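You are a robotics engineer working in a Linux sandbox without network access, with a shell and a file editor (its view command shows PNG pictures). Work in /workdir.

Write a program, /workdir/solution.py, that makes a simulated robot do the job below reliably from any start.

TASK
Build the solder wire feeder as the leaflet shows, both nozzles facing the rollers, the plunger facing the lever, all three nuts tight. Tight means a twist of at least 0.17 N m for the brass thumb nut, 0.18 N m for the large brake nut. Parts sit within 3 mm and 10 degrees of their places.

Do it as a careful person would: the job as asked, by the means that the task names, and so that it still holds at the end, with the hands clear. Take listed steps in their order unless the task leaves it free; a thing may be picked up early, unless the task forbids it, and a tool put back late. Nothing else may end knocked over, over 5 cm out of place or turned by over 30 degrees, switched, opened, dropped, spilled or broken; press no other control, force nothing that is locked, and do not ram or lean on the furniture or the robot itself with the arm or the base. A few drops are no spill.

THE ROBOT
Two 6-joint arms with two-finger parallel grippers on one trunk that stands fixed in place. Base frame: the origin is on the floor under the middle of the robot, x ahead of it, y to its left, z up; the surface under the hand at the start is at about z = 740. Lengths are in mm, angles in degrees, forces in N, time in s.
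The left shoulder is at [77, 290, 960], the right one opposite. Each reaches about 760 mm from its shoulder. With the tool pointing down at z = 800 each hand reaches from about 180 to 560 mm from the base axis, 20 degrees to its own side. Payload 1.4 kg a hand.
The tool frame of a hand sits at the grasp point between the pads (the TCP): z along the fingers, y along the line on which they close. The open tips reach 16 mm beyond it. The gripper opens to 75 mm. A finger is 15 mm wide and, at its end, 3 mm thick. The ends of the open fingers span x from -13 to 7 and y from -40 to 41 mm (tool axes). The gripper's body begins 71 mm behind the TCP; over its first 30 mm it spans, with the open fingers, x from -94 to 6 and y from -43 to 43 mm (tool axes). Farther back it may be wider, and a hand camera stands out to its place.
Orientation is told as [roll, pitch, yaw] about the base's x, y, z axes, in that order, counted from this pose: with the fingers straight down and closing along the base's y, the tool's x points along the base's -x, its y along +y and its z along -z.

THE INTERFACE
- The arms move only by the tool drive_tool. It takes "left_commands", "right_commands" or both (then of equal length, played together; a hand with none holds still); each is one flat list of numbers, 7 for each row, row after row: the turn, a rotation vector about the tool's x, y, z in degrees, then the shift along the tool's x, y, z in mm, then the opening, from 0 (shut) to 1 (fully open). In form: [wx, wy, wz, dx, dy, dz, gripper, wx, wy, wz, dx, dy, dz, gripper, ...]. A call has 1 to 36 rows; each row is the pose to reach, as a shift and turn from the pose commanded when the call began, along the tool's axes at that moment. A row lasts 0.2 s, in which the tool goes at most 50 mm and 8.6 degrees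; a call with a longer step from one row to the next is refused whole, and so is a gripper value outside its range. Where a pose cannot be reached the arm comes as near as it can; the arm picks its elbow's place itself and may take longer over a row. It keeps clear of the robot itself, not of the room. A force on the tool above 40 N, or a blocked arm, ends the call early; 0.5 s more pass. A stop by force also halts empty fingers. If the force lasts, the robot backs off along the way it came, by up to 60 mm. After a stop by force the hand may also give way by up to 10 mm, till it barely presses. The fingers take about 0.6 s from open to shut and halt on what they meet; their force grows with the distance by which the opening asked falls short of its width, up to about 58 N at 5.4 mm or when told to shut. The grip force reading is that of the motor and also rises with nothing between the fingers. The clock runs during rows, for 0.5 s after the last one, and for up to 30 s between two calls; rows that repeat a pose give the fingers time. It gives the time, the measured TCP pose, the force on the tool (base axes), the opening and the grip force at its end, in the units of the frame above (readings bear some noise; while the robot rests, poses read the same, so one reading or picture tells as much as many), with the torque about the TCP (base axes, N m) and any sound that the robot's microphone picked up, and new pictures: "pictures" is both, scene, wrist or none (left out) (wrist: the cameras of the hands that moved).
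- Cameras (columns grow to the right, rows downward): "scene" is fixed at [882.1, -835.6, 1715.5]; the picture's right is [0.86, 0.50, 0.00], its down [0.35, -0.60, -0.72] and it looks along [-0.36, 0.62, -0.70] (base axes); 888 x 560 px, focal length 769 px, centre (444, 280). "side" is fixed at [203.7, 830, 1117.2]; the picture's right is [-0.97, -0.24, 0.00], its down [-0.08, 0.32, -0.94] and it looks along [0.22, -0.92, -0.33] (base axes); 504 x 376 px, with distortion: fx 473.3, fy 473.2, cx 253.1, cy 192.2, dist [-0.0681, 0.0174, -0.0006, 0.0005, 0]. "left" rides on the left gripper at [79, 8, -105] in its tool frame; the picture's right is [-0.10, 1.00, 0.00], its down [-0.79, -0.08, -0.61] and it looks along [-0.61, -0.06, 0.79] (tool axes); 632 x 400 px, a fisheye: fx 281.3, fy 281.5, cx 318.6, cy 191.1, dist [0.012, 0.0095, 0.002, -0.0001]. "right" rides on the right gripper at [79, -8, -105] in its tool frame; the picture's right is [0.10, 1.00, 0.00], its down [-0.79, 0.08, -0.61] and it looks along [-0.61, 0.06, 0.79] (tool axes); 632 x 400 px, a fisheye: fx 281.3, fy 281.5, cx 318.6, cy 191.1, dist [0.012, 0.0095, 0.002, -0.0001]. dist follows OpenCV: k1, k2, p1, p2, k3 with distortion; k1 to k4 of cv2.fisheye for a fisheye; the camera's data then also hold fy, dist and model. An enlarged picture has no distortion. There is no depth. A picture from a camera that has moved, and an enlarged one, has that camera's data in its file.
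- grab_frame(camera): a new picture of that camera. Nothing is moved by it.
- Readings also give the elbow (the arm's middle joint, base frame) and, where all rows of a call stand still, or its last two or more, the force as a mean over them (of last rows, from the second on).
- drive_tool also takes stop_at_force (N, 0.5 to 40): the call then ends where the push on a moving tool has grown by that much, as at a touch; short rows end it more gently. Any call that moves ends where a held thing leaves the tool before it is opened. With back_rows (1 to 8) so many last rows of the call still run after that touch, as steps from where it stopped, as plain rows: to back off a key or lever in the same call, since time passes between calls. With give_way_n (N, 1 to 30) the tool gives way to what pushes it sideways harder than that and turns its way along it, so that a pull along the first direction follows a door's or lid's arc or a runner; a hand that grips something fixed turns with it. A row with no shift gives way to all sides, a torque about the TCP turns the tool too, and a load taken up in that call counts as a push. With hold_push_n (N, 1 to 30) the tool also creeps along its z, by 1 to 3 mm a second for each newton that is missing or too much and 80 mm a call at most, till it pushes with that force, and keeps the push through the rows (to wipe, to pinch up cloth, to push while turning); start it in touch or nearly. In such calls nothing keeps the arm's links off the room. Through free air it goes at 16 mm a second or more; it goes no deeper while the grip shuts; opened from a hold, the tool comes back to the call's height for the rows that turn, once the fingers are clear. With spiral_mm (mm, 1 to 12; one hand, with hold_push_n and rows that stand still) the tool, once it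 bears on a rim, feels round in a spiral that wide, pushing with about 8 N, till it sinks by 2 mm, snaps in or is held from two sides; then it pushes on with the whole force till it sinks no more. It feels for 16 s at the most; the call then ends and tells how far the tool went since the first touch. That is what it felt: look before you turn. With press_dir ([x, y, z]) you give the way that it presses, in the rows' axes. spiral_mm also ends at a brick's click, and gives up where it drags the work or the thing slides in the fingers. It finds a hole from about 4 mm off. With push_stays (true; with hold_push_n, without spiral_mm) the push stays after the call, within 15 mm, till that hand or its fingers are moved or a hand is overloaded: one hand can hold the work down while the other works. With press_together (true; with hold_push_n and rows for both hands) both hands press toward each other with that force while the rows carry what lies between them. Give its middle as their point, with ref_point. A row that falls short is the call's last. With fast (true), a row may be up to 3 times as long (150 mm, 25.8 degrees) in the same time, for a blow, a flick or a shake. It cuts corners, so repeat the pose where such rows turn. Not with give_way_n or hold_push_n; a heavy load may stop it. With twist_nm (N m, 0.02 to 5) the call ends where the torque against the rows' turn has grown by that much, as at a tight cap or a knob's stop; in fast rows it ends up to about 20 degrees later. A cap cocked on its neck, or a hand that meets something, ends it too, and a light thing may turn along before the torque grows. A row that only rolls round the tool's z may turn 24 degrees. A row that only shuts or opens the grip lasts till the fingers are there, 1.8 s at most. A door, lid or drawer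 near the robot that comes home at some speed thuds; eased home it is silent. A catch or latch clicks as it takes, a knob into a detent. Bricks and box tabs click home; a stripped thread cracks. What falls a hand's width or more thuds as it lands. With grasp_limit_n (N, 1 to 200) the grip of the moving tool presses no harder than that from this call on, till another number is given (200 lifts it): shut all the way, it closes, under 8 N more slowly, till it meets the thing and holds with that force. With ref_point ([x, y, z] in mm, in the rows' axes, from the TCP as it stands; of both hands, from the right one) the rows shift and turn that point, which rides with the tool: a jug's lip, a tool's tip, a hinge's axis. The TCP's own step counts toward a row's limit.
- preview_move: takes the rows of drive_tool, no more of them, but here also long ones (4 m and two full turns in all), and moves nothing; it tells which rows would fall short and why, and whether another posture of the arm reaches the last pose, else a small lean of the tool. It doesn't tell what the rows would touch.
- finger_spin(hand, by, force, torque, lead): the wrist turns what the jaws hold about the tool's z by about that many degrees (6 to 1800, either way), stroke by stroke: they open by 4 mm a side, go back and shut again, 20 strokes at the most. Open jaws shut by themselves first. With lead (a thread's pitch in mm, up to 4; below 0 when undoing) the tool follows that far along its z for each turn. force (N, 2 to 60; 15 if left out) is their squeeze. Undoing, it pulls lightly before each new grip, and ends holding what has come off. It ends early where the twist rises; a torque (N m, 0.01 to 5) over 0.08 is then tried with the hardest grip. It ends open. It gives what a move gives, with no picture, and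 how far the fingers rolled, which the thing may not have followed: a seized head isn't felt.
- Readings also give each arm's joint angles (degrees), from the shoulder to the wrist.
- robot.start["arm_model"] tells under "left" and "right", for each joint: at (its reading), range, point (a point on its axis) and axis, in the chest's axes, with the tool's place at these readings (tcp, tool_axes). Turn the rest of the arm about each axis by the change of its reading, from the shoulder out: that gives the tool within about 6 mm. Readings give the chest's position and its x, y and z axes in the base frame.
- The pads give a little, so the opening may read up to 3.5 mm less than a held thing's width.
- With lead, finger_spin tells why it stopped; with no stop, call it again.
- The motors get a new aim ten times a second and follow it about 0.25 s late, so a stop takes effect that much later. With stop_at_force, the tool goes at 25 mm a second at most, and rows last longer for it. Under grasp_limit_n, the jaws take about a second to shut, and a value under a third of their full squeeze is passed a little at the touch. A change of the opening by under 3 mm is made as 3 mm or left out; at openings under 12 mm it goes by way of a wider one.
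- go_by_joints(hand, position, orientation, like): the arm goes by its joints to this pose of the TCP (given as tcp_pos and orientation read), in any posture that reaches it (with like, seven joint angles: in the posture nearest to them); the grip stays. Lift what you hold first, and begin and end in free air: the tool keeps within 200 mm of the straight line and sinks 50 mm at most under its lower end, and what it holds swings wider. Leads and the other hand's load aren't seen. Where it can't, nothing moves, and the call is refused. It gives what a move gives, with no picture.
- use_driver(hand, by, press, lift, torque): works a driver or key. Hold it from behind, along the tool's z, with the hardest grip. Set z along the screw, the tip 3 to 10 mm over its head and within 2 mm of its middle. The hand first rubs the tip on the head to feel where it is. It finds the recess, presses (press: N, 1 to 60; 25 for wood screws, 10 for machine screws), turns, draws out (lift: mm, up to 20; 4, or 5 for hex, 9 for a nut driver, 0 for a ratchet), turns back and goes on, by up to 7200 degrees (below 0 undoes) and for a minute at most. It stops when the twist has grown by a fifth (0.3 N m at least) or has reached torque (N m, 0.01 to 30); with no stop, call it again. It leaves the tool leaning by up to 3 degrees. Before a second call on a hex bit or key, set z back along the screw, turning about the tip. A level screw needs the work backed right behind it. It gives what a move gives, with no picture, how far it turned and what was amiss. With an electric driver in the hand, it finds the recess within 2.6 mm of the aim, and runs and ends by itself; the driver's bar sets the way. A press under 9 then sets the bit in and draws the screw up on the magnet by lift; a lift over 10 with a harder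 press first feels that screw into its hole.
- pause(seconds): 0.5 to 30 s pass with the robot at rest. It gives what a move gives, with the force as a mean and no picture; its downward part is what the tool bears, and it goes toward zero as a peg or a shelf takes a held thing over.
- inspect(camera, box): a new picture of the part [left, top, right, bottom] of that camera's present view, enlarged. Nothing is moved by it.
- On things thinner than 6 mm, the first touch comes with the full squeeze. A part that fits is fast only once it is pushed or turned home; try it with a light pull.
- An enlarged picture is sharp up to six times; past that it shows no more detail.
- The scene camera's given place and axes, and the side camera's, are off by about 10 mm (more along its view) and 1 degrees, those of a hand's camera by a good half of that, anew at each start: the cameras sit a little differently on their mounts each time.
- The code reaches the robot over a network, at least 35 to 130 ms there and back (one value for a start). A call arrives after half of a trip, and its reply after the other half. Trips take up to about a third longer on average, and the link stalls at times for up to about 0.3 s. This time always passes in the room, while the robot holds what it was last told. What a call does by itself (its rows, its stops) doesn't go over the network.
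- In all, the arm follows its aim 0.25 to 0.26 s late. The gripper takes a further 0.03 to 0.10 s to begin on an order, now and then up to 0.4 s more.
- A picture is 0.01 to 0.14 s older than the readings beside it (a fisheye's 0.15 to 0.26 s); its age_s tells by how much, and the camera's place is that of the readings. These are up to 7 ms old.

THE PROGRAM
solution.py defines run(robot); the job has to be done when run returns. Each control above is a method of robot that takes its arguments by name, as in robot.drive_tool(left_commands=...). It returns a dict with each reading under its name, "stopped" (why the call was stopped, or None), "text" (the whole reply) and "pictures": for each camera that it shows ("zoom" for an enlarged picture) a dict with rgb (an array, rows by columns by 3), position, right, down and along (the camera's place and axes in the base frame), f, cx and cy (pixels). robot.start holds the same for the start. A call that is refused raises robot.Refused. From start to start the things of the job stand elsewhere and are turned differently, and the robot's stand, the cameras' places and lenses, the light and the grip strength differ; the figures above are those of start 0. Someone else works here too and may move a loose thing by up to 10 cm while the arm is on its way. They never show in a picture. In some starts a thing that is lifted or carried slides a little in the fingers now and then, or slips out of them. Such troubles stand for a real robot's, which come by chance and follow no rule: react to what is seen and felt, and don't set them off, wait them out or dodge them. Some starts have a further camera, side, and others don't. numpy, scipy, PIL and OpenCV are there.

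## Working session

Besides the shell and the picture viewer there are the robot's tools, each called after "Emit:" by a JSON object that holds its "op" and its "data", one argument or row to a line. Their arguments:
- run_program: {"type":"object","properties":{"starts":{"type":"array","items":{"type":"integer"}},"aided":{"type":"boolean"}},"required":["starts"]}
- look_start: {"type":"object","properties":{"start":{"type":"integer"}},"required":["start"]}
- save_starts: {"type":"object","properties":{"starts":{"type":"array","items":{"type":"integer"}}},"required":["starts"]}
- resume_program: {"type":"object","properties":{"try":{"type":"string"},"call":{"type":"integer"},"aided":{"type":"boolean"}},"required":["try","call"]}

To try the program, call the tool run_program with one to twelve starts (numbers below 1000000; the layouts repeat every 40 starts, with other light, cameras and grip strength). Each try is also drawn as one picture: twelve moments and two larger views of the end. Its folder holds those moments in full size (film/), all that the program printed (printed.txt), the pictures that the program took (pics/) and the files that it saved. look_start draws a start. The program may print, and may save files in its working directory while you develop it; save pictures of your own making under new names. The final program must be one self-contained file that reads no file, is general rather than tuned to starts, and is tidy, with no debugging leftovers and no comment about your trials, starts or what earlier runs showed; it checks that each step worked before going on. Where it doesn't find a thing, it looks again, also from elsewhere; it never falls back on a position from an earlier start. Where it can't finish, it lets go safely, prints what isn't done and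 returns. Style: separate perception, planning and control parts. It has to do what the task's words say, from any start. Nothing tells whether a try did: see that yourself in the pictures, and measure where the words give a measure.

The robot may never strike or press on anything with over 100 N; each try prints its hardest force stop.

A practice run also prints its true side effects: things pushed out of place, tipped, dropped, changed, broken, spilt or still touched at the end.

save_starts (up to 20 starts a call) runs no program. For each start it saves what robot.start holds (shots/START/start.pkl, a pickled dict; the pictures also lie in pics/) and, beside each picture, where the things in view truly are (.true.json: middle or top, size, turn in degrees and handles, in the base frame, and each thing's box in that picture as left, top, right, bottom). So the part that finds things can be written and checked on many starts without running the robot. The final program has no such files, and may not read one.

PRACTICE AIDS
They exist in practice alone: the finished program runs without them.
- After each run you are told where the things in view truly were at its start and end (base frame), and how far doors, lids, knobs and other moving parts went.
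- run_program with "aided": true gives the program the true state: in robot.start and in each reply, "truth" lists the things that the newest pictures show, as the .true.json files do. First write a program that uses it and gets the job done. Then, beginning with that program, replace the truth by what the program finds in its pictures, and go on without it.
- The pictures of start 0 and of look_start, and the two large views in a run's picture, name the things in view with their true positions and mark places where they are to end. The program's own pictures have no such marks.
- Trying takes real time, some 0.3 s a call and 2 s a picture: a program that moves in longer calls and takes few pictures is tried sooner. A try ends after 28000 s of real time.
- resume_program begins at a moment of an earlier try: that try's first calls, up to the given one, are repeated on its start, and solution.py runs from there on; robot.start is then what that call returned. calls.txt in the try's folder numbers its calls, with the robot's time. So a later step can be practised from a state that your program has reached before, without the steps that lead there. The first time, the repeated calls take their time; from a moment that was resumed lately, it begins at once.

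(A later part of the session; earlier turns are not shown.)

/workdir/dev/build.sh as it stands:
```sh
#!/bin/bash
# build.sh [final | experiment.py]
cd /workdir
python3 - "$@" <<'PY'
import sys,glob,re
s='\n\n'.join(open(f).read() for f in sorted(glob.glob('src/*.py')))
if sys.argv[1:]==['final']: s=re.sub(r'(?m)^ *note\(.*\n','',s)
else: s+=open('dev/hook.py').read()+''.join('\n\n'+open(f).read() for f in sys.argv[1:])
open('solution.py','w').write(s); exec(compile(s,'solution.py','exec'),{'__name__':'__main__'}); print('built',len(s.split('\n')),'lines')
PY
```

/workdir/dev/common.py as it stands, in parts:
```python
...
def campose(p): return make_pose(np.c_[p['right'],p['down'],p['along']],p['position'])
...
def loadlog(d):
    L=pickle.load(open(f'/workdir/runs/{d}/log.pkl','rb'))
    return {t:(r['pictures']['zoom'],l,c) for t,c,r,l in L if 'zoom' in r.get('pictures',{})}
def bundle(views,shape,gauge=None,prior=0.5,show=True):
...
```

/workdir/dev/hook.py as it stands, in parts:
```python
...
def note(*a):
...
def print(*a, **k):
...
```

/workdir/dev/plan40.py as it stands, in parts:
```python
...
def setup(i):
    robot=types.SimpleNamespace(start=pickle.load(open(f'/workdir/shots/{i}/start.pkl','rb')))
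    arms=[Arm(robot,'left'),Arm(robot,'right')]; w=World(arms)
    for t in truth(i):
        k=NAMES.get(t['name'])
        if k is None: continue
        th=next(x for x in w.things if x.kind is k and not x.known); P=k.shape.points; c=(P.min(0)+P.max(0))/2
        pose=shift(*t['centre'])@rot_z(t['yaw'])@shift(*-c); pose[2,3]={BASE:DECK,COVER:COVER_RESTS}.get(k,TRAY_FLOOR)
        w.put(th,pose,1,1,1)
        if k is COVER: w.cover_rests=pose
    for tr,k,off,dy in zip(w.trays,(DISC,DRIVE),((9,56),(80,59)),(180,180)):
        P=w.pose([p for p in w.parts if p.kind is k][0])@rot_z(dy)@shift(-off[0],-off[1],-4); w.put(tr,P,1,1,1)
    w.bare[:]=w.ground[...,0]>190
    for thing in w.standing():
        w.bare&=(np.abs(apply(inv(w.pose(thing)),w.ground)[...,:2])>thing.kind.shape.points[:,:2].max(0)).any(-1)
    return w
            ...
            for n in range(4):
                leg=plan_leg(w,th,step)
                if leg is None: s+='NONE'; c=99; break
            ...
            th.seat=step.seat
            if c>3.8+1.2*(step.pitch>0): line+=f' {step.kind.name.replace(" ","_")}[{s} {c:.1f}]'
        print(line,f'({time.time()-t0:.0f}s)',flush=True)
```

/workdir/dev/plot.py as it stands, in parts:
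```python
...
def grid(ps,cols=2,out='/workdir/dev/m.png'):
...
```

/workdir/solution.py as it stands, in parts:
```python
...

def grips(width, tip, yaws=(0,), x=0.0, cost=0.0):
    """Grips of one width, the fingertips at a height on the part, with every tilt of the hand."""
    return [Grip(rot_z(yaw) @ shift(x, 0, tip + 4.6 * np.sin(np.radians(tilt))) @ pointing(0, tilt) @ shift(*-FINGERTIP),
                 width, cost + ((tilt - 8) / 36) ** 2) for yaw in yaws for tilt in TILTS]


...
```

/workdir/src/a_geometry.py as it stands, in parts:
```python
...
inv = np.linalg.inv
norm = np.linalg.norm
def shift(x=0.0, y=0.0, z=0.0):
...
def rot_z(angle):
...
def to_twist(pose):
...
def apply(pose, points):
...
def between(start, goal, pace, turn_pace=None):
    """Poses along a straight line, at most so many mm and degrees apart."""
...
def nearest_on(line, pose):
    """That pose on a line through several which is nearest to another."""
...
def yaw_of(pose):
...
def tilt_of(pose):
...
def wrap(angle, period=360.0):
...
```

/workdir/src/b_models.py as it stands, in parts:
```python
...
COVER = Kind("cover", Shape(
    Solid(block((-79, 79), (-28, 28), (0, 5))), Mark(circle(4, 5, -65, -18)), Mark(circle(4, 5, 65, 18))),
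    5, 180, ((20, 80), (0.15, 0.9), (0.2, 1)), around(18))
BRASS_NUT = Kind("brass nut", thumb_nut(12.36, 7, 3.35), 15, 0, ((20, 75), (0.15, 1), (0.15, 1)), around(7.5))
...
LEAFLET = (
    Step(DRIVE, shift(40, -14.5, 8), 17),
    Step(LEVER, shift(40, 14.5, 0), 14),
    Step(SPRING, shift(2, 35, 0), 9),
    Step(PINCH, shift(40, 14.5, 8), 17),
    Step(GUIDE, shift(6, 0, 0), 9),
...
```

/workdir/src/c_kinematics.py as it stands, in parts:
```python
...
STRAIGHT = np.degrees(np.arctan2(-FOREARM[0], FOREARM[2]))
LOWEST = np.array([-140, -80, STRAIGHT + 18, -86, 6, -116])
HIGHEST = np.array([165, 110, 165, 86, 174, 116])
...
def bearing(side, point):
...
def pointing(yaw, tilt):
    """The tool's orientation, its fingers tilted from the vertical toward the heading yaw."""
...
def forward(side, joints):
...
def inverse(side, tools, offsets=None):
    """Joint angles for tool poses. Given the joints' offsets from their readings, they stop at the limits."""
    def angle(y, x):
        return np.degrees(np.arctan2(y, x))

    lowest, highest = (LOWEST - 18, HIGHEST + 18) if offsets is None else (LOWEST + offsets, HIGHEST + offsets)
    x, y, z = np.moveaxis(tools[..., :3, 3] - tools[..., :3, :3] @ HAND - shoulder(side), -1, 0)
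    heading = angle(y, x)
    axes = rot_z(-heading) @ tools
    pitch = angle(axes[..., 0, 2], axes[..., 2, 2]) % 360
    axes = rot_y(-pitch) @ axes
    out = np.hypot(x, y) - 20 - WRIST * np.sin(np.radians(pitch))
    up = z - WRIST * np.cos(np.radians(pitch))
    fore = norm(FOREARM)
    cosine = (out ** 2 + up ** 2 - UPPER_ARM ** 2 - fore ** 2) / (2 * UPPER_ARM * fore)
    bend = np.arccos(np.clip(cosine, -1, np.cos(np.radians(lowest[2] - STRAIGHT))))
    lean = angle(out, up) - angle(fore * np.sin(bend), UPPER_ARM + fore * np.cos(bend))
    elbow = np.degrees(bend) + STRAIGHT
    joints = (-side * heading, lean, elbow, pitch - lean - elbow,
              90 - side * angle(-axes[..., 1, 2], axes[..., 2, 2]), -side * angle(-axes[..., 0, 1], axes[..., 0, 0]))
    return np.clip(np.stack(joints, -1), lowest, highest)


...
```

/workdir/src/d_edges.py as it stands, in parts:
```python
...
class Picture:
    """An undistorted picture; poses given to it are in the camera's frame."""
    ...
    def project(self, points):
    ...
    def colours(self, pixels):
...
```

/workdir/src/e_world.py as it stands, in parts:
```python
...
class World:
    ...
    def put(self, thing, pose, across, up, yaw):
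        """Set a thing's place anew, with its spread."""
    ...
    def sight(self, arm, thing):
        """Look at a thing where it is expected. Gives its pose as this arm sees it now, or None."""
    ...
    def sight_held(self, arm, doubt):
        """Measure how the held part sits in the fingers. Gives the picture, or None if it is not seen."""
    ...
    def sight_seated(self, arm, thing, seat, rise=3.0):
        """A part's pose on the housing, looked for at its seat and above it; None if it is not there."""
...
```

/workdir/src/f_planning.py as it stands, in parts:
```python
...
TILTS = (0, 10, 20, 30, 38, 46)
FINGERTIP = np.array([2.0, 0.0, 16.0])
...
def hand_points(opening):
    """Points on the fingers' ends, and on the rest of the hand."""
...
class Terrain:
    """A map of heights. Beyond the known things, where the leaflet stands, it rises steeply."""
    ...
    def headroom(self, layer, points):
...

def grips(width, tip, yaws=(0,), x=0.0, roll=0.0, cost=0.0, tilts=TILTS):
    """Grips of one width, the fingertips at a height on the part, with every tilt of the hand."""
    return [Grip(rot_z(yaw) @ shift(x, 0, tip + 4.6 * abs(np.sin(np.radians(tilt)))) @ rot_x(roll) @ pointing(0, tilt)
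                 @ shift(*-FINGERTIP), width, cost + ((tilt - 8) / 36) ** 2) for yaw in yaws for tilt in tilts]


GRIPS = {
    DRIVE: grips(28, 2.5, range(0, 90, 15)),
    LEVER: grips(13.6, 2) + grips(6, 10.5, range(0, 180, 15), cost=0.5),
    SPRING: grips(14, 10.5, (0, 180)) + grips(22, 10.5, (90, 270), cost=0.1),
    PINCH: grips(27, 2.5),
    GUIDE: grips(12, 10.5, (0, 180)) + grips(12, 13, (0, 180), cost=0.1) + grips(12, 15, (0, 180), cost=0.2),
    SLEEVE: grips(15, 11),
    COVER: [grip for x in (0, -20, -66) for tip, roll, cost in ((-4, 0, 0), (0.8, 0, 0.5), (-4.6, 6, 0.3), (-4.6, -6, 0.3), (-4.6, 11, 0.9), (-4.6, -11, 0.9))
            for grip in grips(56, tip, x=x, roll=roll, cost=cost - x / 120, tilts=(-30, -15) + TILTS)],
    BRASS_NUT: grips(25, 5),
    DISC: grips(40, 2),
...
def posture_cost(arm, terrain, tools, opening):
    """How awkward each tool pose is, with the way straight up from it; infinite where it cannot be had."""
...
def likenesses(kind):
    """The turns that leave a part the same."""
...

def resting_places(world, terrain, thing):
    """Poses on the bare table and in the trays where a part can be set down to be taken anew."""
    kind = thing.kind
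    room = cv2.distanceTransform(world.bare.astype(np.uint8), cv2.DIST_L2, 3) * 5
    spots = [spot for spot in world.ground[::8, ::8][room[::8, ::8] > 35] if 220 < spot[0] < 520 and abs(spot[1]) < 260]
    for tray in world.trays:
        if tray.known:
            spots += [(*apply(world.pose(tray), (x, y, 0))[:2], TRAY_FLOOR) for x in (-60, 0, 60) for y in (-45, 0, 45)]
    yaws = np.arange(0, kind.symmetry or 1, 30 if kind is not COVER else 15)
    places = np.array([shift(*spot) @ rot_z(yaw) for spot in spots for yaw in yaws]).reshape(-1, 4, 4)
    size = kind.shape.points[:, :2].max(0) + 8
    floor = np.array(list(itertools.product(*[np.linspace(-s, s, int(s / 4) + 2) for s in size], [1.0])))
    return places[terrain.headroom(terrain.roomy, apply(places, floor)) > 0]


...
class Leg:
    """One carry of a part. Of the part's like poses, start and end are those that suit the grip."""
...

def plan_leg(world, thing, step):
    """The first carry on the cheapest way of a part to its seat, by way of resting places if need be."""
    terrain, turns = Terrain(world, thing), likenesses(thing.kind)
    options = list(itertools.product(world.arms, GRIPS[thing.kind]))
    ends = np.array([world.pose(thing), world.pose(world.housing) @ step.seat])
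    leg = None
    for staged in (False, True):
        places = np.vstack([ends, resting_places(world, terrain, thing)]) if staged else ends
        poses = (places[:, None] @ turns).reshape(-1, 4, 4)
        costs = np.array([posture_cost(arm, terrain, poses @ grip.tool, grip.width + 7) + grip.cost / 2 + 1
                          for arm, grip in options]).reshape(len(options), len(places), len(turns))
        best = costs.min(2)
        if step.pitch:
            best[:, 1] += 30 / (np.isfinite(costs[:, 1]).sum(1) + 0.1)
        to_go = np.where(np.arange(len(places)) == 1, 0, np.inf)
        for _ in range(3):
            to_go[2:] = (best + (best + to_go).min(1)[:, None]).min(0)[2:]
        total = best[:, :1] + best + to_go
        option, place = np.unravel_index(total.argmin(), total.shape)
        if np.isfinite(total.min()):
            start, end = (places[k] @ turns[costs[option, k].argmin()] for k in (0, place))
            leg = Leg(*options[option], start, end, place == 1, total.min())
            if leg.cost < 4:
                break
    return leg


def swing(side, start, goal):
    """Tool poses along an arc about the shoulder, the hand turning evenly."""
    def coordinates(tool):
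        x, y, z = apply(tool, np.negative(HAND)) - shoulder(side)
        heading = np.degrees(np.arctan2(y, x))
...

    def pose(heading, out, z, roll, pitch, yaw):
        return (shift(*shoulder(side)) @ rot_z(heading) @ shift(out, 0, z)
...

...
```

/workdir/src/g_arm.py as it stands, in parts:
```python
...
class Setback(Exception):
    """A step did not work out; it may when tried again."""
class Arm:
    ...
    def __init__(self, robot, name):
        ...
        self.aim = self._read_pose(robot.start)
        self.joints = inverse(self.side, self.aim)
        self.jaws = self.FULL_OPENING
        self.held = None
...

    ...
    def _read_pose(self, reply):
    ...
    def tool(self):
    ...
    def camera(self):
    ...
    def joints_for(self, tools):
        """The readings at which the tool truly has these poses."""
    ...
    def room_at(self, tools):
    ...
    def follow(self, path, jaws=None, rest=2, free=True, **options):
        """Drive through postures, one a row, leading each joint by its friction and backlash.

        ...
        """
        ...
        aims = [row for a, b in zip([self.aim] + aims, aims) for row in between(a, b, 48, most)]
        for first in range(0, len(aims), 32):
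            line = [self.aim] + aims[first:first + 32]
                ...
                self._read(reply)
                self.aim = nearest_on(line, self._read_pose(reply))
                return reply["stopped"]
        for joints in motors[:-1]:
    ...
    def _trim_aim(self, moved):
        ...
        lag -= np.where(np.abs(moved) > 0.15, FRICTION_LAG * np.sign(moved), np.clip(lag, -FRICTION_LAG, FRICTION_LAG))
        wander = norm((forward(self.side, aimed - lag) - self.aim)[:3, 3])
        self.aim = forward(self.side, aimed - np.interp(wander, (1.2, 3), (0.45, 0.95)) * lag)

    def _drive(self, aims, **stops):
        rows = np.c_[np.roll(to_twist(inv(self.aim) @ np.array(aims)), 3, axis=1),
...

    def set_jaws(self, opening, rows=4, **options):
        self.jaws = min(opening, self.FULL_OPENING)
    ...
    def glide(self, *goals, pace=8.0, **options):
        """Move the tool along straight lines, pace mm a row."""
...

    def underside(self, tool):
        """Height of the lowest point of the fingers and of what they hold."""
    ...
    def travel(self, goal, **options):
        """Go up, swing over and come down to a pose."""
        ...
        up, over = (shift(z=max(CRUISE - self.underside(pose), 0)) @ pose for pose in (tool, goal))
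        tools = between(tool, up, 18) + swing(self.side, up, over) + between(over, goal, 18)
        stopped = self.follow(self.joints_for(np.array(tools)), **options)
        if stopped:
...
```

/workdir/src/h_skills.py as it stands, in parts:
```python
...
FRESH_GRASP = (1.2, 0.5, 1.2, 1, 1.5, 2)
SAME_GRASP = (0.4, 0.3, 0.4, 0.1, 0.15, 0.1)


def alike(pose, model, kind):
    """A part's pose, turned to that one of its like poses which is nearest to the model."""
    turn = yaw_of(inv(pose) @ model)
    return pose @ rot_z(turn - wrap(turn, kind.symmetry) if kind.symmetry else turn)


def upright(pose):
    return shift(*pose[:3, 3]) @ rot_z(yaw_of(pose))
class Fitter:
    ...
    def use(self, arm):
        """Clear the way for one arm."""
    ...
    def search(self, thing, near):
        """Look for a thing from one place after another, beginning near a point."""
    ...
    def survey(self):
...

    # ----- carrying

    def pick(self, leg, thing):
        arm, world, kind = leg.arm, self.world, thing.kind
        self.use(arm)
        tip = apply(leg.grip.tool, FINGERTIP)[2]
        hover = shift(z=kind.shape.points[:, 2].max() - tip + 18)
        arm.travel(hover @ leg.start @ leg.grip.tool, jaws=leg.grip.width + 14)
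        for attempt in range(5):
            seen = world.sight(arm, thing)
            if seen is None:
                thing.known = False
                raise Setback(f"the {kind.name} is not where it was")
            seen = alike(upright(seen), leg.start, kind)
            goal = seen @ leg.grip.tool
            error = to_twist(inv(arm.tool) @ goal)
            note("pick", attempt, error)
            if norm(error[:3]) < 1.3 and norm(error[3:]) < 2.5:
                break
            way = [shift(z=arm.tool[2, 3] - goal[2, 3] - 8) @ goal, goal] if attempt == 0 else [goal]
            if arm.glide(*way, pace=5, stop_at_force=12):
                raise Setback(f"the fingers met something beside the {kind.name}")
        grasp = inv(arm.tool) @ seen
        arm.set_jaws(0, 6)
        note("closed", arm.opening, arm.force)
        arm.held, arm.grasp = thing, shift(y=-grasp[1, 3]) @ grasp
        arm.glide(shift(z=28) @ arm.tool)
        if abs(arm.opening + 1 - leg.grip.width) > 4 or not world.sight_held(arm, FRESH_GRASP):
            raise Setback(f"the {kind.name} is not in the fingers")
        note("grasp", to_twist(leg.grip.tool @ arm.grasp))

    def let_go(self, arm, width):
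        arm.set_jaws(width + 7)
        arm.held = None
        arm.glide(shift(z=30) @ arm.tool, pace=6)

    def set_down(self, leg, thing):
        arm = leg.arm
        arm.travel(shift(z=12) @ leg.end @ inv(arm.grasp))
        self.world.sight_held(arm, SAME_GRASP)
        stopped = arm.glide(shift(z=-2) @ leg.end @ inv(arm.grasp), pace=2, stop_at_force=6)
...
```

```bash
cd /workdir/dev; cat > a.py <<'EOF'
from plan40 import *
for i in map(int,sys.argv[1:]):
    w=setup(i)
    for step in LEAFLET[:8]:
        [p for p in w.parts if p.kind is step.kind and p.seat is None][0].seat=step.seat
    th=[p for p in w.parts if p.kind is COVER][0]; P=w.pose(th); P=P@rot_z(0 if P[0,1]<0 else 180); ter=Terrain(w,th)
    opts=list(itertools.product(w.arms,GRIPS[COVER])); turns=likenesses(COVER); seat=w.pose(w.housing)@LEAFLET[8].seat
    cs=np.array([posture_cost(a,ter,seat@turns@g.tool,63).min() for a,g in opts]); roll=np.array([abs(np.degrees(g.tool[2,1])) for a,g in opts])
    for end in (1,-1):
        line=f'{i} end{end}:'
        for phi in (0,10,16,22):
            Q=P@shift(-35*end)@rot_z(phi*end)@shift(35*end)
            c=np.array([posture_cost(a,ter,Q@turns@g.tool,63).min()+g.cost for a,g in opts])
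            line+=f' | {phi}: '+' '.join(f'{c[roll<r].min():.1f}/{(c+cs)[roll<r].min():.1f}' for r in (1,7,12))
        print(line.replace('inf','-'))
EOF
export OMP_NUM_THREADS=1; python3 a.py 2 7 16 21 23 38 8 22 3 17 26
```

```text
2 end1: | 0: -/- -/- -/- | 10: -/- -/- -/- | 16: -/- -/- -/- | 22: -/- -/- -/-
2 end-1: | 0: -/- -/- -/- | 10: -/- -/- -/- | 16: -/- -/- 2.4/2.4 | 22: 2.2/2.2 1.7/1.7 1.7/1.7
7 end1: | 0: -/- -/- -/- | 10: -/- -/- -/- | 16: -/- -/- -/- | 22: -/- -/- 2.8/3.4
7 end-1: | 0: -/- -/- -/- | 10: -/- -/- -/- | 16: -/- -/- -/- | 22: -/- -/- -/-
16 end1: | 0: -/- -/- -/- | 10: -/- -/- 2.2/2.2 | 16: -/- 1.6/1.6 1.6/1.6 | 22: 1.3/1.3 1.3/1.3 1.3/1.3
16 end-1: | 0: -/- -/- -/- | 10: -/- -/- -/- | 16: -/- -/- 2.7/3.3 | 22: -/- 2.0/2.2 2.0/2.2
21 end1: | 0: -/- -/- -/- | 10: -/- -/- 2.5/3.0 | 16: -/- 1.8/1.8 1.8/1.8 | 22: 1.6/1.6 1.5/1.5 1.5/1.5
21 end-1: | 0: -/- -/- -/- | 10: -/- -/- -/- | 16: -/- -/- -/- | 22: -/- -/- -/-
23 end1: | 0: -/- -/- -/- | 10: -/- -/- -/- | 16: 1.9/- 1.9/- 1.9/- | 22: -/- -/- -/-
23 end-1: | 0: -/- -/- -/- | 10: -/- -/- 1.8/2.0 | 16: 1.9/1.9 1.3/1.3 1.3/1.3 | 22: 1.2/1.2 1.1/1.1 1.1/1.1
38 end1: | 0: -/- -/- -/- | 10: -/- 2.1/- 2.1/- | 16: 1.7/- 1.7/- 1.7/- | 22: 1.7/- 1.7/- 1.7/-
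38 end-1: | 0: -/- -/- -/- | 10: -/- -/- -/- | 16: -/- -/- 2.1/2.2 | 22: -/- 1.6/1.7 1.6/1.7
8 end1: | 0: -/- -/- 2.6/2.8 | 10: -/- -/- -/- | 16: -/- -/- -/- | 22: -/- 2.5/2.5 2.4/2.5
8 end-1: | 0: -/- -/- 2.6/2.8 | 10: 1.7/1.8 1.6/1.7 1.6/1.7 | 16: 1.3/1.4 1.3/1.4 1.3/1.4 | 22: 1.3/1.4 1.3/1.4 1.3/1.4
22 end1: | 0: -/- -/- 2.7/3.2 | 10: -/- -/- -/- | 16: -/- -/- -/- | 22: -/- -/- -/-
22 end-1: | 0: -/- -/- 2.7/3.2 | 10: -/- -/- -/- | 16: -/- -/- -/- | 22: -/- -/- 2.3/2.4
3 end1: | 0: -/- -/- 2.1/2.2 | 10: -/- 2.0/2.6 2.0/2.4 | 16: 1.7/1.7 1.6/1.7 1.6/1.7 | 22: 1.3/1.4 1.3/1.4 1.3/1.4
3 end-1: | 0: -/- -/- 2.1/2.2 | 10: 1.4/1.6 1.3/1.4 1.3/1.4 | 16: 1.0/1.3 1.0/1.3 1.0/1.3 | 22: 1.0/1.2 1.0/1.1 1.0/1.1
17 end1: | 0: -/- 2.0/2.1 2.0/2.1 | 10: 1.3/1.4 1.3/1.4 1.3/1.4 | 16: 1.2/1.4 1.2/1.4 1.2/1.4 | 22: 0.9/1.1 0.9/1.1 0.9/1.1
17 end-1: | 0: -/- 2.0/2.1 2.0/2.1 | 10: -/- -/- 2.8/3.3 | 16: -/- -/- 2.3/2.5 | 22: 2.1/2.2 1.6/1.8 1.6/1.8
26 end1: | 0: -/- 2.0/2.1 2.0/2.1 | 10: 1.3/1.3 1.3/1.3 1.3/1.3 | 16: 1.3/1.3 1.3/1.3 1.3/1.3 | 22: 0.9/1.0 0.9/1.0 0.9/1.0
26 end-1: | 0: -/- 2.0/2.1 2.0/2.1 | 10: -/- 2.2/2.2 2.0/2.0 | 16: 1.8/1.8 1.4/1.5 1.4/1.5 | 22: 1.3/1.3 1.3/1.3 1.3/1.3
```

```bash
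cd /workdir/dev; cat > a.py <<'EOF'
from common import *
ims=[]
for i in range(40):
    p=pickle.load(open(f'/workdir/shots/{i}/start.pkl','rb'))['pictures']['scene']; pic=Picture(p)
    g=np.stack(np.meshgrid(np.arange(950,150,-3.5),np.arange(560,-560,-3.5),740.,indexing='ij'),-1)[:,:,0]
    im=pic.colours(pic.project(apply(inv(campose(p)),g)))[:,:,::-1].astype(np.uint8).copy(); cv2.putText(im,str(i),(3,16),0,.6,(0,0,255),2); ims.append(im)
grid([ims[i] for i in (2,7,16,21,23,38,8,22,5,10,12,13,15,28,30,34,17,20,19,33)],5)
EOF
python3 a.py
```

```text
(no output)
```

View /workdir/dev/m.png

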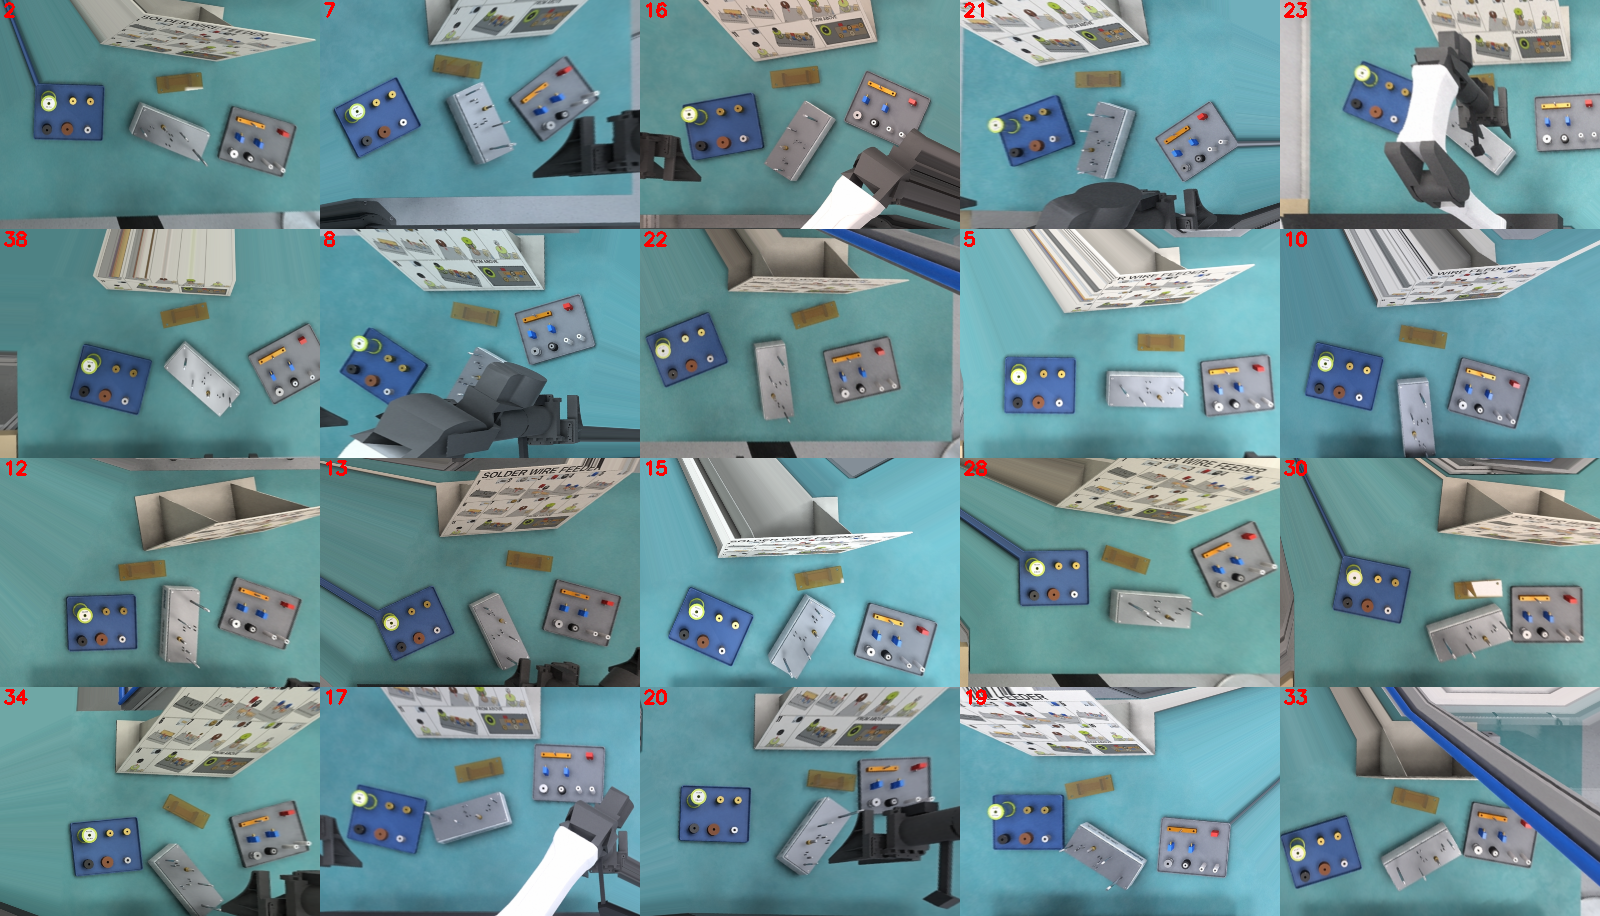

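```bash
cd /workdir; python3 - <<'EOF'
s=open('src/c_kinematics.py').read()
s=s.replace("STRAIGHT + 18, -86","STRAIGHT + 13, -86").replace("(LOWEST - 18, HIGHEST + 18)","(LOWEST - 13, HIGHEST + 13)")
open('src/c_kinematics.py','w').write(s)

s=open('src/f_planning.py').read()
a=s.index("    COVER: [grip for x"); b=s.index("    BRASS_NUT: grips")
s=s[:a]+'''    COVER: [grip for x in (0, -20, -68) for tip, roll, cost in COVER_GRIPS
            for grip in grips(56, tip, x=x, roll=roll, cost=cost - x / 120)],
'''+s[b:]
s=s.replace("GRIPS = {\n","COVER_GRIPS = (-4, 0, 0), (0.8, 0, 0.5), (-4.6, 6, 0.3), (-4.6, -6, 0.3), (-4.6, 11, 0.9), (-4.6, -11, 0.9)\nGRIPS = {\n")
s=s.replace(", cost=0.0, tilts=TILTS)",", cost=0.0)").replace("for tilt in tilts]","for tilt in TILTS]").replace("abs(np.sin(np.radians(tilt)))","np.sin(np.radians(tilt))")
a=s.index("def plan_leg("); b=s.index("def swing(")
s=s[:a]+'''def plan_leg(world, terrain, thing, step, pose):
    """The first carry on the cheapest way of a part from a pose to its seat, by way of resting places if need be."""
    turns = likenesses(thing.kind)
    options = list(itertools.product(world.arms, GRIPS[thing.kind]))
    ends = np.array([pose, world.pose(world.housing) @ step.seat])
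    leg = None
    for staged in (False, True):
        places = np.vstack([ends, resting_places(world, terrain, thing)]) if staged else ends
        poses = (places[:, None] @ turns).reshape(-1, 4, 4)
        costs = np.array([posture_cost(arm, terrain, poses @ grip.tool, grip.width + 7) + grip.cost / 2 + 1
                          for arm, grip in options]).reshape(len(options), len(places), len(turns))
        best = costs.min(2)
        to_go = np.where(np.arange(len(places)) == 1, 0, np.inf)
        for _ in range(3):
            to_go[2:] = (best + (best + to_go).min(1)[:, None]).min(0)[2:]
        total = best[:, :1] + best + to_go
        option, place = np.unravel_index(total.argmin(), total.shape)
        if np.isfinite(total.min()):
            start, end = (places[k] @ turns[costs[option, k].argmin()] for k in (0, place))
            leg = Leg(*options[option], start, end, place == 1, total.min())
        if total.min() < 4 or np.isinf(best[:, :2]).all(0).any():
            break
    return leg


def plan_put_back(world, leg, thing):
    """Where to set down a part that sits badly in the fingers: if it can be, where it came from."""
    terrain = Terrain(world, thing)
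    places = np.vstack([leg.start[None], resting_places(world, terrain, thing)])
    poses = (places[:, None] @ likenesses(thing.kind)).reshape(-1, 4, 4)
    cost = posture_cost(leg.arm, terrain, poses @ inv(leg.arm.grasp), leg.grip.width + 7)
    return poses[(cost + norm((poses - leg.start)[:, :3, 3], axis=1) / 300).argmin()]


@dataclass(eq=False)
class Pull:
    """A stroke of the shut fingers, from the tool pose start to end, that leaves a part at outcome."""
    arm: "Arm"
    start: np.ndarray
    end: np.ndarray
    outcome: np.ndarray
    cost: float


def hook_poses(arm, edge, way):
    """Tool poses at which the shut fingers, going one way, just touch the cover's top edge."""
    tools = np.array([pointing(bearing(arm.side, edge), lean) @ rot_z(spin)
                      for lean in (20, 28, 35, 41, 46, 50) for spin in (-105, -80, -45, 0, 45, 80, 105)])
    for tool, points in zip(tools, apply(tools, hand_points(0)[0])):
        level = points[:, 2].min() + 9
        points = points[points[:, 2] <= level]
        tool[:3, 3] = edge - (*points[(points @ way).argmax(), :2], level)
    return tools


def plan_pull(world, terrain, thing, step):
    """How to swing one end of the cover toward the robot, on its rest, so that a hand can reach it."""
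    pose, crowded, pulls = alike(world.pose(thing), rot_z(-90), COVER), Terrain(world), []
    for end, angle in itertools.product((1, -1), (8, 14, 20, 26)):
        outcome = pose @ shift(-35 * end) @ rot_z(-angle * end) @ shift(35 * end)
        if (abs((inv(world.cover_rests) @ outcome)[1, 3]) > 16
                or terrain.headroom(terrain.tight, apply(outcome, COVER.shape.samples[:, :3])) < -3):
            continue
        leg = plan_leg(world, terrain, thing, step, outcome)
        before, after = (apply(p, (68 * end, 28, COVER.top)) for p in (pose, outcome))
        for arm in world.arms if leg else ():
            tools = hook_poses(arm, before, after - before)
            starts, ends = shift(*8 * pose[:3, 1]) @ tools, shift(*after - before) @ tools
            cost = posture_cost(arm, crowded, starts, 0) + posture_cost(arm, terrain, ends, 0)
            best = cost.argmin()
            if np.isfinite(cost[best]):
                pulls.append(Pull(arm, starts[best], ends[best], outcome, leg.cost + 0.8 + cost[best] / 3 + angle / 40))
    return min(pulls, key=lambda pull: pull.cost, default=None)


@dataclass(eq=False)
class Stroke:
    """How a hand turns a nut: from the nut's pose start, clockwise by span."""
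    arm: "Arm"
    grip: Grip
    start: np.ndarray
    span: float


def free_turn(arm, terrain, pose, tool, opening):
    """For each 5 degrees of a clockwise turn from a pose: how much farther the hand can go on from there."""
    poses = pose @ rot_z(-np.arange(0, 360, 5))
    free = np.isfinite(posture_cost(arm, terrain, poses @ tool, opening)) & (arm.room_at(poses @ tool) > 5)
    return poses, 5 * np.array([max(np.roll(free, -k).argmin() - 1, 0) for k in range(len(free))])


def plan_stroke(world, thing, step):
    terrain, seat, strokes = Terrain(world, thing), world.pose(world.housing) @ step.seat, []
    for arm, grip in itertools.product(world.arms, GRIPS[thing.kind]):
        poses, spans = free_turn(arm, terrain, seat, grip.tool, grip.width + 12)
        strokes.append(Stroke(arm, grip, poses[spans.argmax()], spans.max()))
    return max(strokes, key=lambda s: s.span / (1 + s.grip.cost) - norm((s.arm.tool - seat)[:3, 3]) / 30)


'''+s[b:]
s=s.replace('''def resting_places(''','''def alike(pose, model, kind):
    """A part's pose, turned to that one of its like poses which is nearest to the model."""
    turn = yaw_of(inv(pose) @ model)
    return pose @ rot_z(turn - wrap(turn, kind.symmetry) if kind.symmetry else turn)


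def resting_places(''',1)
open('src/f_planning.py','w').write(s)

s=open('src/g_arm.py').read()
s=s.replace('''                self.aim = nearest_on(line, self._read_pose(reply))
                return''','''                pose = self._read_pose(reply)
                self.aim = pose if "measured" in reply["stopped"] else nearest_on(line, pose)
                self.aim_doubt += 2
                return''')
s=s.replace('''        for first in range(0, len(aims), 32):''','''        self.aim_doubt += 0.1 + 0.1 * len(aims)
        for first in range(0, len(aims), 32):''')
a=s.index("        wander = norm("); b=s.index("    def _drive(")
s=s[:a]+'''        self.aim_doubt /= 1 + self.aim_doubt
        self.aim = forward(self.side, aimed - self.aim_doubt * lag)

'''+s[b:]
s=s.replace('''        self.joints = inverse(self.side, self.aim)
''','''        self.aim_doubt = 1.0
        self.joints = inverse(self.side, self.aim)
''',1)
s=s.replace("def set_jaws(self, opening, rows=4, **options):","def set_jaws(self, opening, rows=1, **options):")
s=s.replace('''    def underside(''','''    def settle(self, goal, tolerance, tries=3):
        """Correct the tool's place until it is near a goal."""
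        for _ in range(tries):
            if norm((self.tool - goal)[:3, 3] * (1, 1, 0.7)) < tolerance:
                break
            self.glide(goal)

    def underside(''')
s=s.replace("+ between(over, goal, 18)\n","+ between(over, goal, 18) + [goal]\n")
open('src/g_arm.py','w').write(s)

s=open('src/h_skills.py').read()
a=s.index("def alike("); b=s.index("def upright(")
s=s[:a]+s[b:]
a=s.index("    # ----- carrying")
s=s[:a]+'''    # ----- carrying

    def find_again(self, arm, thing, expected):
        """A part's pose as the arm sees it now, if it still lies where the plan has it."""
        seen = self.world.sight(arm, thing)
        if seen is None:
            thing.known = False
            raise Setback(f"the {thing.kind.name} is not where it was")
        seen = alike(upright(seen), expected, thing.kind)
        if norm(to_twist(inv(expected) @ seen)) > 14:
            raise Setback(f"the {thing.kind.name} has been moved")
        return seen

    def reach_down(self, arm, goal):
        if arm.glide(shift(z=max((arm.tool - goal)[2, 3] - 8, 0)) @ goal, goal, pace=5, stop_at_force=14):
            if (arm.tool - goal)[2, 3] > 3:
                raise Setback("the fingers met something on their way down")

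    def pull(self, pull, thing):
        arm, expected = pull.arm, self.world.pose(thing)
        self.use(arm)
        arm.travel(shift(z=22) @ pull.start, jaws=0)
        offset = shift(*(self.find_again(arm, thing, expected) - expected)[:3, 3])
        self.reach_down(arm, offset @ pull.start)
        arm.glide(offset @ pull.end, pace=2, free=False, stop_at_force=15)
        self.world.put(thing, pull.outcome, 4, 1, 6)
        arm.glide(shift(z=30) @ arm.tool)
        self.find_again(arm, thing, pull.outcome)
        note("pulled", to_twist(inv(pull.outcome) @ self.world.pose(thing)))

    def pick(self, leg, thing):
        arm, kind = leg.arm, thing.kind
        self.use(arm)
        clear = kind.shape.points[:, 2].max() - apply(leg.grip.tool, FINGERTIP)[2] + 18
        arm.travel(shift(z=clear) @ leg.start @ leg.grip.tool, jaws=leg.grip.width + 13)
        seen = self.find_again(arm, thing, leg.start)
        self.reach_down(arm, seen @ leg.grip.tool)
        note("reached", to_twist(inv(arm.tool) @ seen @ leg.grip.tool))
        seen = self.find_again(arm, thing, seen)
        note("seen", to_twist(inv(arm.tool) @ seen @ leg.grip.tool))
        arm.settle(seen @ leg.grip.tool, 1.6, 5)
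        grasp = inv(arm.tool) @ seen
        arm.set_jaws(0, 3, grasp_limit_n=FULL_GRIP)
        note("closed", to_twist(grasp @ leg.grip.tool), arm.opening, arm.force)
        if abs(arm.opening + 1.3 - leg.grip.width) > 3:
            raise Setback(f"the fingers did not close on the {kind.name}")
        arm.held, arm.grasp = thing, shift(y=-(grasp @ leg.grip.tool)[1, 3]) @ grasp
        if arm.glide(shift(z=28) @ arm.tool) or not self.world.sight_held(arm, FRESH_GRASP):
            raise Setback(f"the {kind.name} did not come up in the fingers")
        note("grasp", to_twist(leg.grip.tool @ arm.grasp))

    def let_go(self, arm, room=8):
        arm.set_jaws(arm.opening + room, 2)
        arm.held = None
        arm.glide(shift(z=30) @ arm.tool, pace=6)

    def set_down(self, arm, pose):
        arm.travel(shift(z=14) @ pose @ inv(arm.grasp))
        self.world.sight_held(arm, SAME_GRASP)
        stopped = arm.glide(shift(z=-2.5) @ pose @ inv(arm.grasp), pace=3, free=False, stop_at_force=8)
        note("set down", stopped, to_twist(inv(pose) @ arm.tool @ arm.grasp), arm.force)
        self.world.put(arm.held, pose, 2, 1, 2)
        self.let_go(arm, 12)

    # ----- fitting

    def sight_seat(self, leg, step):
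        """The seat of the held part as the arm sees it now."""
        arm, world = leg.arm, self.world
        housing = world.sight(arm, world.housing)
        if housing is None:
            world.housing.known = False
            raise Setback("the housing is not where it was")
        if not world.sight_held(arm, SAME_GRASP):
            raise Setback(f"the {step.kind.name} is not in the fingers as it was")
        slide = to_twist(arm.grasp @ leg.grip.tool)
        if norm(slide[:3]) > 7 or norm(slide[3:]) > 15:
            raise Setback(f"the {step.kind.name} has slid in the fingers")
        seat = alike(housing @ step.seat, leg.end, step.kind)
        note("seat", to_twist(inv(seat) @ arm.tool @ arm.grasp), "slide", slide)
        return seat

    def thread_on(self, leg, step):
        """Set the held part onto the tips of its pins, trying anew where it lands on top of them."""
        arm, (depth, enough) = leg.arm, (4.5, 1.2) if step.pitch else (6, 3)
        arm.travel(shift(z=step.entry + 8) @ leg.end @ inv(arm.grasp))
        for attempt in range(20):
            if attempt % 4 == 0:
                seat = self.sight_seat(leg, step)
            aside = apply(rot_z(137 * attempt), (np.clip(0.25 * (attempt - 3), 0, 1.6), 0, 0))
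            tips = shift(*aside) @ shift(z=step.entry) @ seat @ inv(arm.grasp)
            arm.settle(shift(z=3) @ tips, 1.5, 2)
            arm.glide(shift(z=-depth) @ tips, pace=12, free=False)
            note("plunge", attempt, to_twist(inv(seat @ shift(z=step.entry)) @ arm.tool @ arm.grasp), arm.force)
            if (tips - arm.tool)[2, 3] > enough:
                return seat
            arm.glide(shift(z=3) @ tips)
        raise Setback(f"the {step.kind.name} does not go onto its place")

    def insert(self, leg, thing, step):
        arm = leg.arm
        seat = self.thread_on(leg, step)
        if step.pitch:
            span = free_turn(arm, Terrain(self.world, thing), seat, inv(arm.grasp), leg.grip.width + 8)[1][0]
            self.turn(arm, seat @ shift(z=step.entry - 4), inv(arm.grasp), 0, min(span, 120), 8, free=False)
        else:
            for _ in range(3):
                stopped = arm.glide(shift(z=-2) @ seat @ inv(arm.grasp), pace=3, free=False, stop_at_force=10)
                note("down", bool(stopped), to_twist(inv(seat) @ arm.tool @ arm.grasp), arm.force)
                if (arm.tool @ arm.grasp - seat)[2, 3] < 1.5:
                    break
        self.let_go(arm)
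        arm.set_jaws(60)
        self.check_seated(arm, thing, step, step.entry if step.pitch else 2.2)

    def check_seated(self, arm, thing, step, height):
        """See that a part is on its pins, no more than height above its seat."""
        thing.seat = step.seat
        seen = self.world.sight_seated(arm, thing, step.seat, step.entry + 1)
        if seen is None:
            thing.seat, thing.known = None, False
            raise Setback(f"the {step.kind.name} is not in its place")
        error = to_twist(inv(step.seat) @ alike(seen, step.seat, step.kind))
        note("seated", error, "eye", apply(inv(self.world.pose(thing)), arm.camera[:3, 3]))
        if norm(error[:2]) > 3 or error[2] > height or norm(error[3:]) > 7:
            self.world.put(thing, self.world.pose(self.world.housing) @ seen, 1, 1, 2)
            raise Setback(f"the {step.kind.name} does not sit right")

    # ----- nuts

    def turn(self, arm, pose, tool, start, end, pace, **options):
        """Take the hand round a nut's axis, clockwise from one angle to another."""
        angles = np.linspace(start, end, int(abs(end - start) / pace) + 2)[1:]
        return arm.follow(arm.joints_for(pose @ rot_z(-angles) @ tool), fast=pace > 8, **options)

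    def tighten(self, arm, pose, tool, span):
        """Turn on with a hard grip, little by little. Tells whether the twist got high enough."""
        arm.set_jaws(0, grasp_limit_n=FULL_GRIP)
        angle = 0
        while angle < min(span, 90):
            step = np.clip((TIGHT - arm.torque[2]) / 0.04, 3, 9)
            self.turn(arm, pose, tool, angle, angle + step, 5, free=False)
            angle += step
            note("tighten", angle, arm.torque, arm.force, arm.opening)
            if arm.torque[2] > TIGHT:
                return True
        return False

    def screw_down(self, thing, step):
        stroke = plan_stroke(self.world, thing, step)
        arm, tool, wide = stroke.arm, stroke.grip.tool, stroke.grip.width + 12
        note("stroke", arm.name, stroke.span, 180 - tilt_of(tool))
        self.use(arm)
        arm.travel(shift(z=step.entry + 25) @ stroke.start @ tool, jaws=wide)
        housing = self.world.sight(arm, self.world.housing)
        seat = alike(housing @ step.seat, stroke.start, step.kind)
        height, snug = step.entry - 2, False
        self.reach_down(arm, shift(z=height) @ seat @ tool)
        while height > -3:
            pose = shift(z=max(height, 0)) @ seat
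            arm.settle(pose @ tool, 2.2, 2)
            if snug or height < -1:
                if self.tighten(arm, pose, tool, stroke.span):
                    self.let_go(arm, 12)
                    return self.check_seated(arm, thing, step, 2.2)
                snug = False
            else:
                arm.set_jaws(0, grasp_limit_n=LIGHT_GRIP)
                snug = self.turn(arm, pose, tool, 0, stroke.span, 21, free=False, rest=0, twist_nm=0.15)
            turned = wrap(-yaw_of(inv(pose) @ arm.tool @ inv(tool)) - 120) + 120
            note("turned", turned, height, bool(snug), arm.torque, arm.opening, (arm.tool - pose @ tool)[:3, 3])
            height -= step.pitch * max(turned, 30) / 360
            arm.set_jaws(wide)
            self.turn(arm, shift(z=max(height, 0)) @ seat, tool, turned, 0, 21)
        raise Setback(f"the {step.kind.name} does not get tight")

    # ----- the leaflet

    def recover(self, leg):
        """Empty the hands and lift them after a setback."""
        for arm in set(self.arms) - self.parked:
            thing = arm.held
            if thing and arm.opening > 2:
                self.set_down(arm, plan_put_back(self.world, leg, thing))
                continue
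            if thing:
                self.world.put(thing, arm.tool @ arm.grasp, 1, 1, 1)
                thing.known = False
            self.let_go(arm)

    def fit(self, step):
        world, leg = self.world, None
        thing = next(part for part in world.parts if part.kind is step.kind and part.seat is None)
        for _ in range(10):
            try:
                for wanted in (world.housing, thing):
                    self.search(wanted, world.pose(wanted)[:2, 3])
                if thing.seat is None:
                    terrain = Terrain(world, thing)
                    leg = plan_leg(world, terrain, thing, step, world.pose(thing))
                    pull = plan_pull(world, terrain, thing, step) if thing.kind is COVER else None
                    note("leg", leg, pull and (pull.arm.name, pull.cost, yaw_of(inv(world.pose(thing)) @ pull.outcome), pull.arm.joints_for(pull.start)))
                    if pull and not (leg and leg.cost < pull.cost):
                        self.pull(pull, thing)
                        continue
                    if leg is None:
                        thing.known = False
                        raise Setback(f"no hand can take the {thing.kind.name} where it lies")
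                    self.pick(leg, thing)
                    if not leg.final:
                        self.set_down(leg.arm, leg.end)
                        continue
                    self.insert(leg, thing, step)
                if step.pitch:
                    self.screw_down(thing, step)
                return
            except Setback as setback:
                print(f"{setback}; trying again")
                self.recover(leg)
        raise Setback(f"the {thing.kind.name} could not be fitted")


def run(robot):
    fitter = Fitter(robot)
    fitter.survey()
    for step in LEAFLET:
        fitter.fit(step)
    fitter.use(None)
'''
s=s.replace("SAME_GRASP = (0.4, 0.3, 0.4, 0.1, 0.15, 0.1)\n","SAME_GRASP = (0.4, 0.3, 0.4, 0.1, 0.15, 0.1)\nLIGHT_GRIP, FULL_GRIP = 25, 200\nTIGHT = 0.45\n")
open('src/h_skills.py','w').write(s)
s=open('dev/plan40.py').read()
s=s.replace("leg=plan_leg(w,th,step)","""ter=Terrain(w,th); leg=plan_leg(w,ter,th,step,w.pose(th))
                pull=plan_pull(w,ter,th,step) if th.kind is COVER else None
                if pull and not (leg and leg.cost<pull.cost):
                    s+=f"PULL{pull.arm.name[0]}{wrap(yaw_of(inv(w.pose(th))@pull.outcome),180):.0f}/{180-tilt_of(pull.start):.0f}{pull.arm.joints_for(pull.start).round()}>"; c=pull.cost; w.put(th,pull.outcome,1,1,1); continue""")
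s=s.replace("            if c>3.8+1.2*(step.pitch>0):","            if step.pitch: k=plan_stroke(w,th,step); line+=f' {k.arm.name[0]}{180-tilt_of(k.grip.tool):.0f}:{k.span}'\n            if c>3.8+1.2*(th.kind is not COVER):")
open('dev/plan40.py','w').write(s)
EOF
dev/build.sh; cd dev; export OMP_NUM_THREADS=1; python3 plan40.py $(seq 0 19) > /tmp/p1 & python3 plan40.py $(seq 20 39) > /tmp/p2; wait; cat /tmp/p1 /tmp/p2
```

```text
built 1692 lines
0: r10:220 l0:235 r10:220 (2s)
1: l10:220 l0:235 l10:220 (2s)
2: cover[PULLr-26/46[ 17.  79.  37.  18.  92. -43.]>r31/x-68/r-6 4.9] r20:160 l20:145 r10:220 (12s)
3: cover[r32/x-68/r-11 4.1] r20:165 l10:220 r10:220 (8s)
4: l10:220 l10:220 l10:220 (2s)
5: r10:220 r10:220 l10:220 (2s)
6: r10:220 l10:220 l10:220 (3s)
7: cover[PULLl20/50[ 17.  80.  43.   7.  94. -77.]>l47/x-68/r11 6.7] l20:160 l30:100 l10:220 (15s)
8: cover[PULLr-26/50[ 23.  71.  56.   2.  92. -43.]>r30/x-68/r0 4.6] l10:220 r20:150 l10:220 (7s)
9: l10:220 r10:220 l10:220 (2s)
10: l0:235 l0:240 l10:220 (2s)
11: l10:220 r10:220 l10:220 (2s)
12: r10:220 r10:225 r10:215 (2s)
13: r10:225 l10:220 r10:225 (2s)
14: r10:220 r10:220 r10:220 (2s)
15: r10:220 r10:220 l10:220 (2s)
16: cover[PULLl20/46[ 24.  80.  36.  18.  92. -43.]>l38/x-68/r0 4.8] r10:220 l10:220 r10:215 (11s)
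17: l10:220 r20:155 l10:220 (11s)
18: l0:225 l0:235 l10:220 (8s)
19: l10:220 l10:220 r10:220 (3s)
20: spring_block[r30>l10 5.0] l10:220 l10:220 r10:220 (5s)
21: cover[PULLl26/46[ 15.  74.  47.  12.  92. -43.]>l31/x-68/r6 4.9] l10:220 l10:220 l30:100 (5s)
22: cover[l47/x-68/r11 4.7] l10:220 l10:220 l20:130 (5s)
23: cover[PULLr-20/46[12. 66. 61.  6. 90. -0.]>r21/x-68/r-6 4.4] r10:220 r10:170 r10:220 (10s)
24: r10:220 r10:220 r10:220 (2s)
25: l10:220 r10:220 l10:220 (3s)
26: cover[l38/x-68/r6 3.9] l10:220 l20:145 l10:220 (4s)
27: l10:220 l10:225 l10:220 (3s)
28: r10:220 r10:220 r10:160 (2s)
29: r10:220 r10:215 r10:220 (2s)
30: l10:220 r10:220 l10:220 (2s)
31: r10:220 l10:220 l10:220 (2s)
32: r10:220 r0:235 r10:175 (3s)
33: l10:220 r10:220 l10:225 (2s)
34: r10:220 l10:220 r0:240 (3s)
35: r10:220 r20:165 r10:225 (2s)
36: r10:220 r10:220 r0:225 (2s)
37: l10:220 r10:225 r10:220 (3s)
38: cover[PULLr-26/46[ 16.  71.  53.   9.  92. -43.]>r31/x-68/r-6 4.9] r10:220 r0:235 r10:220 (9s)
39: r10:220 r20:165 l10:220 (3s)
```

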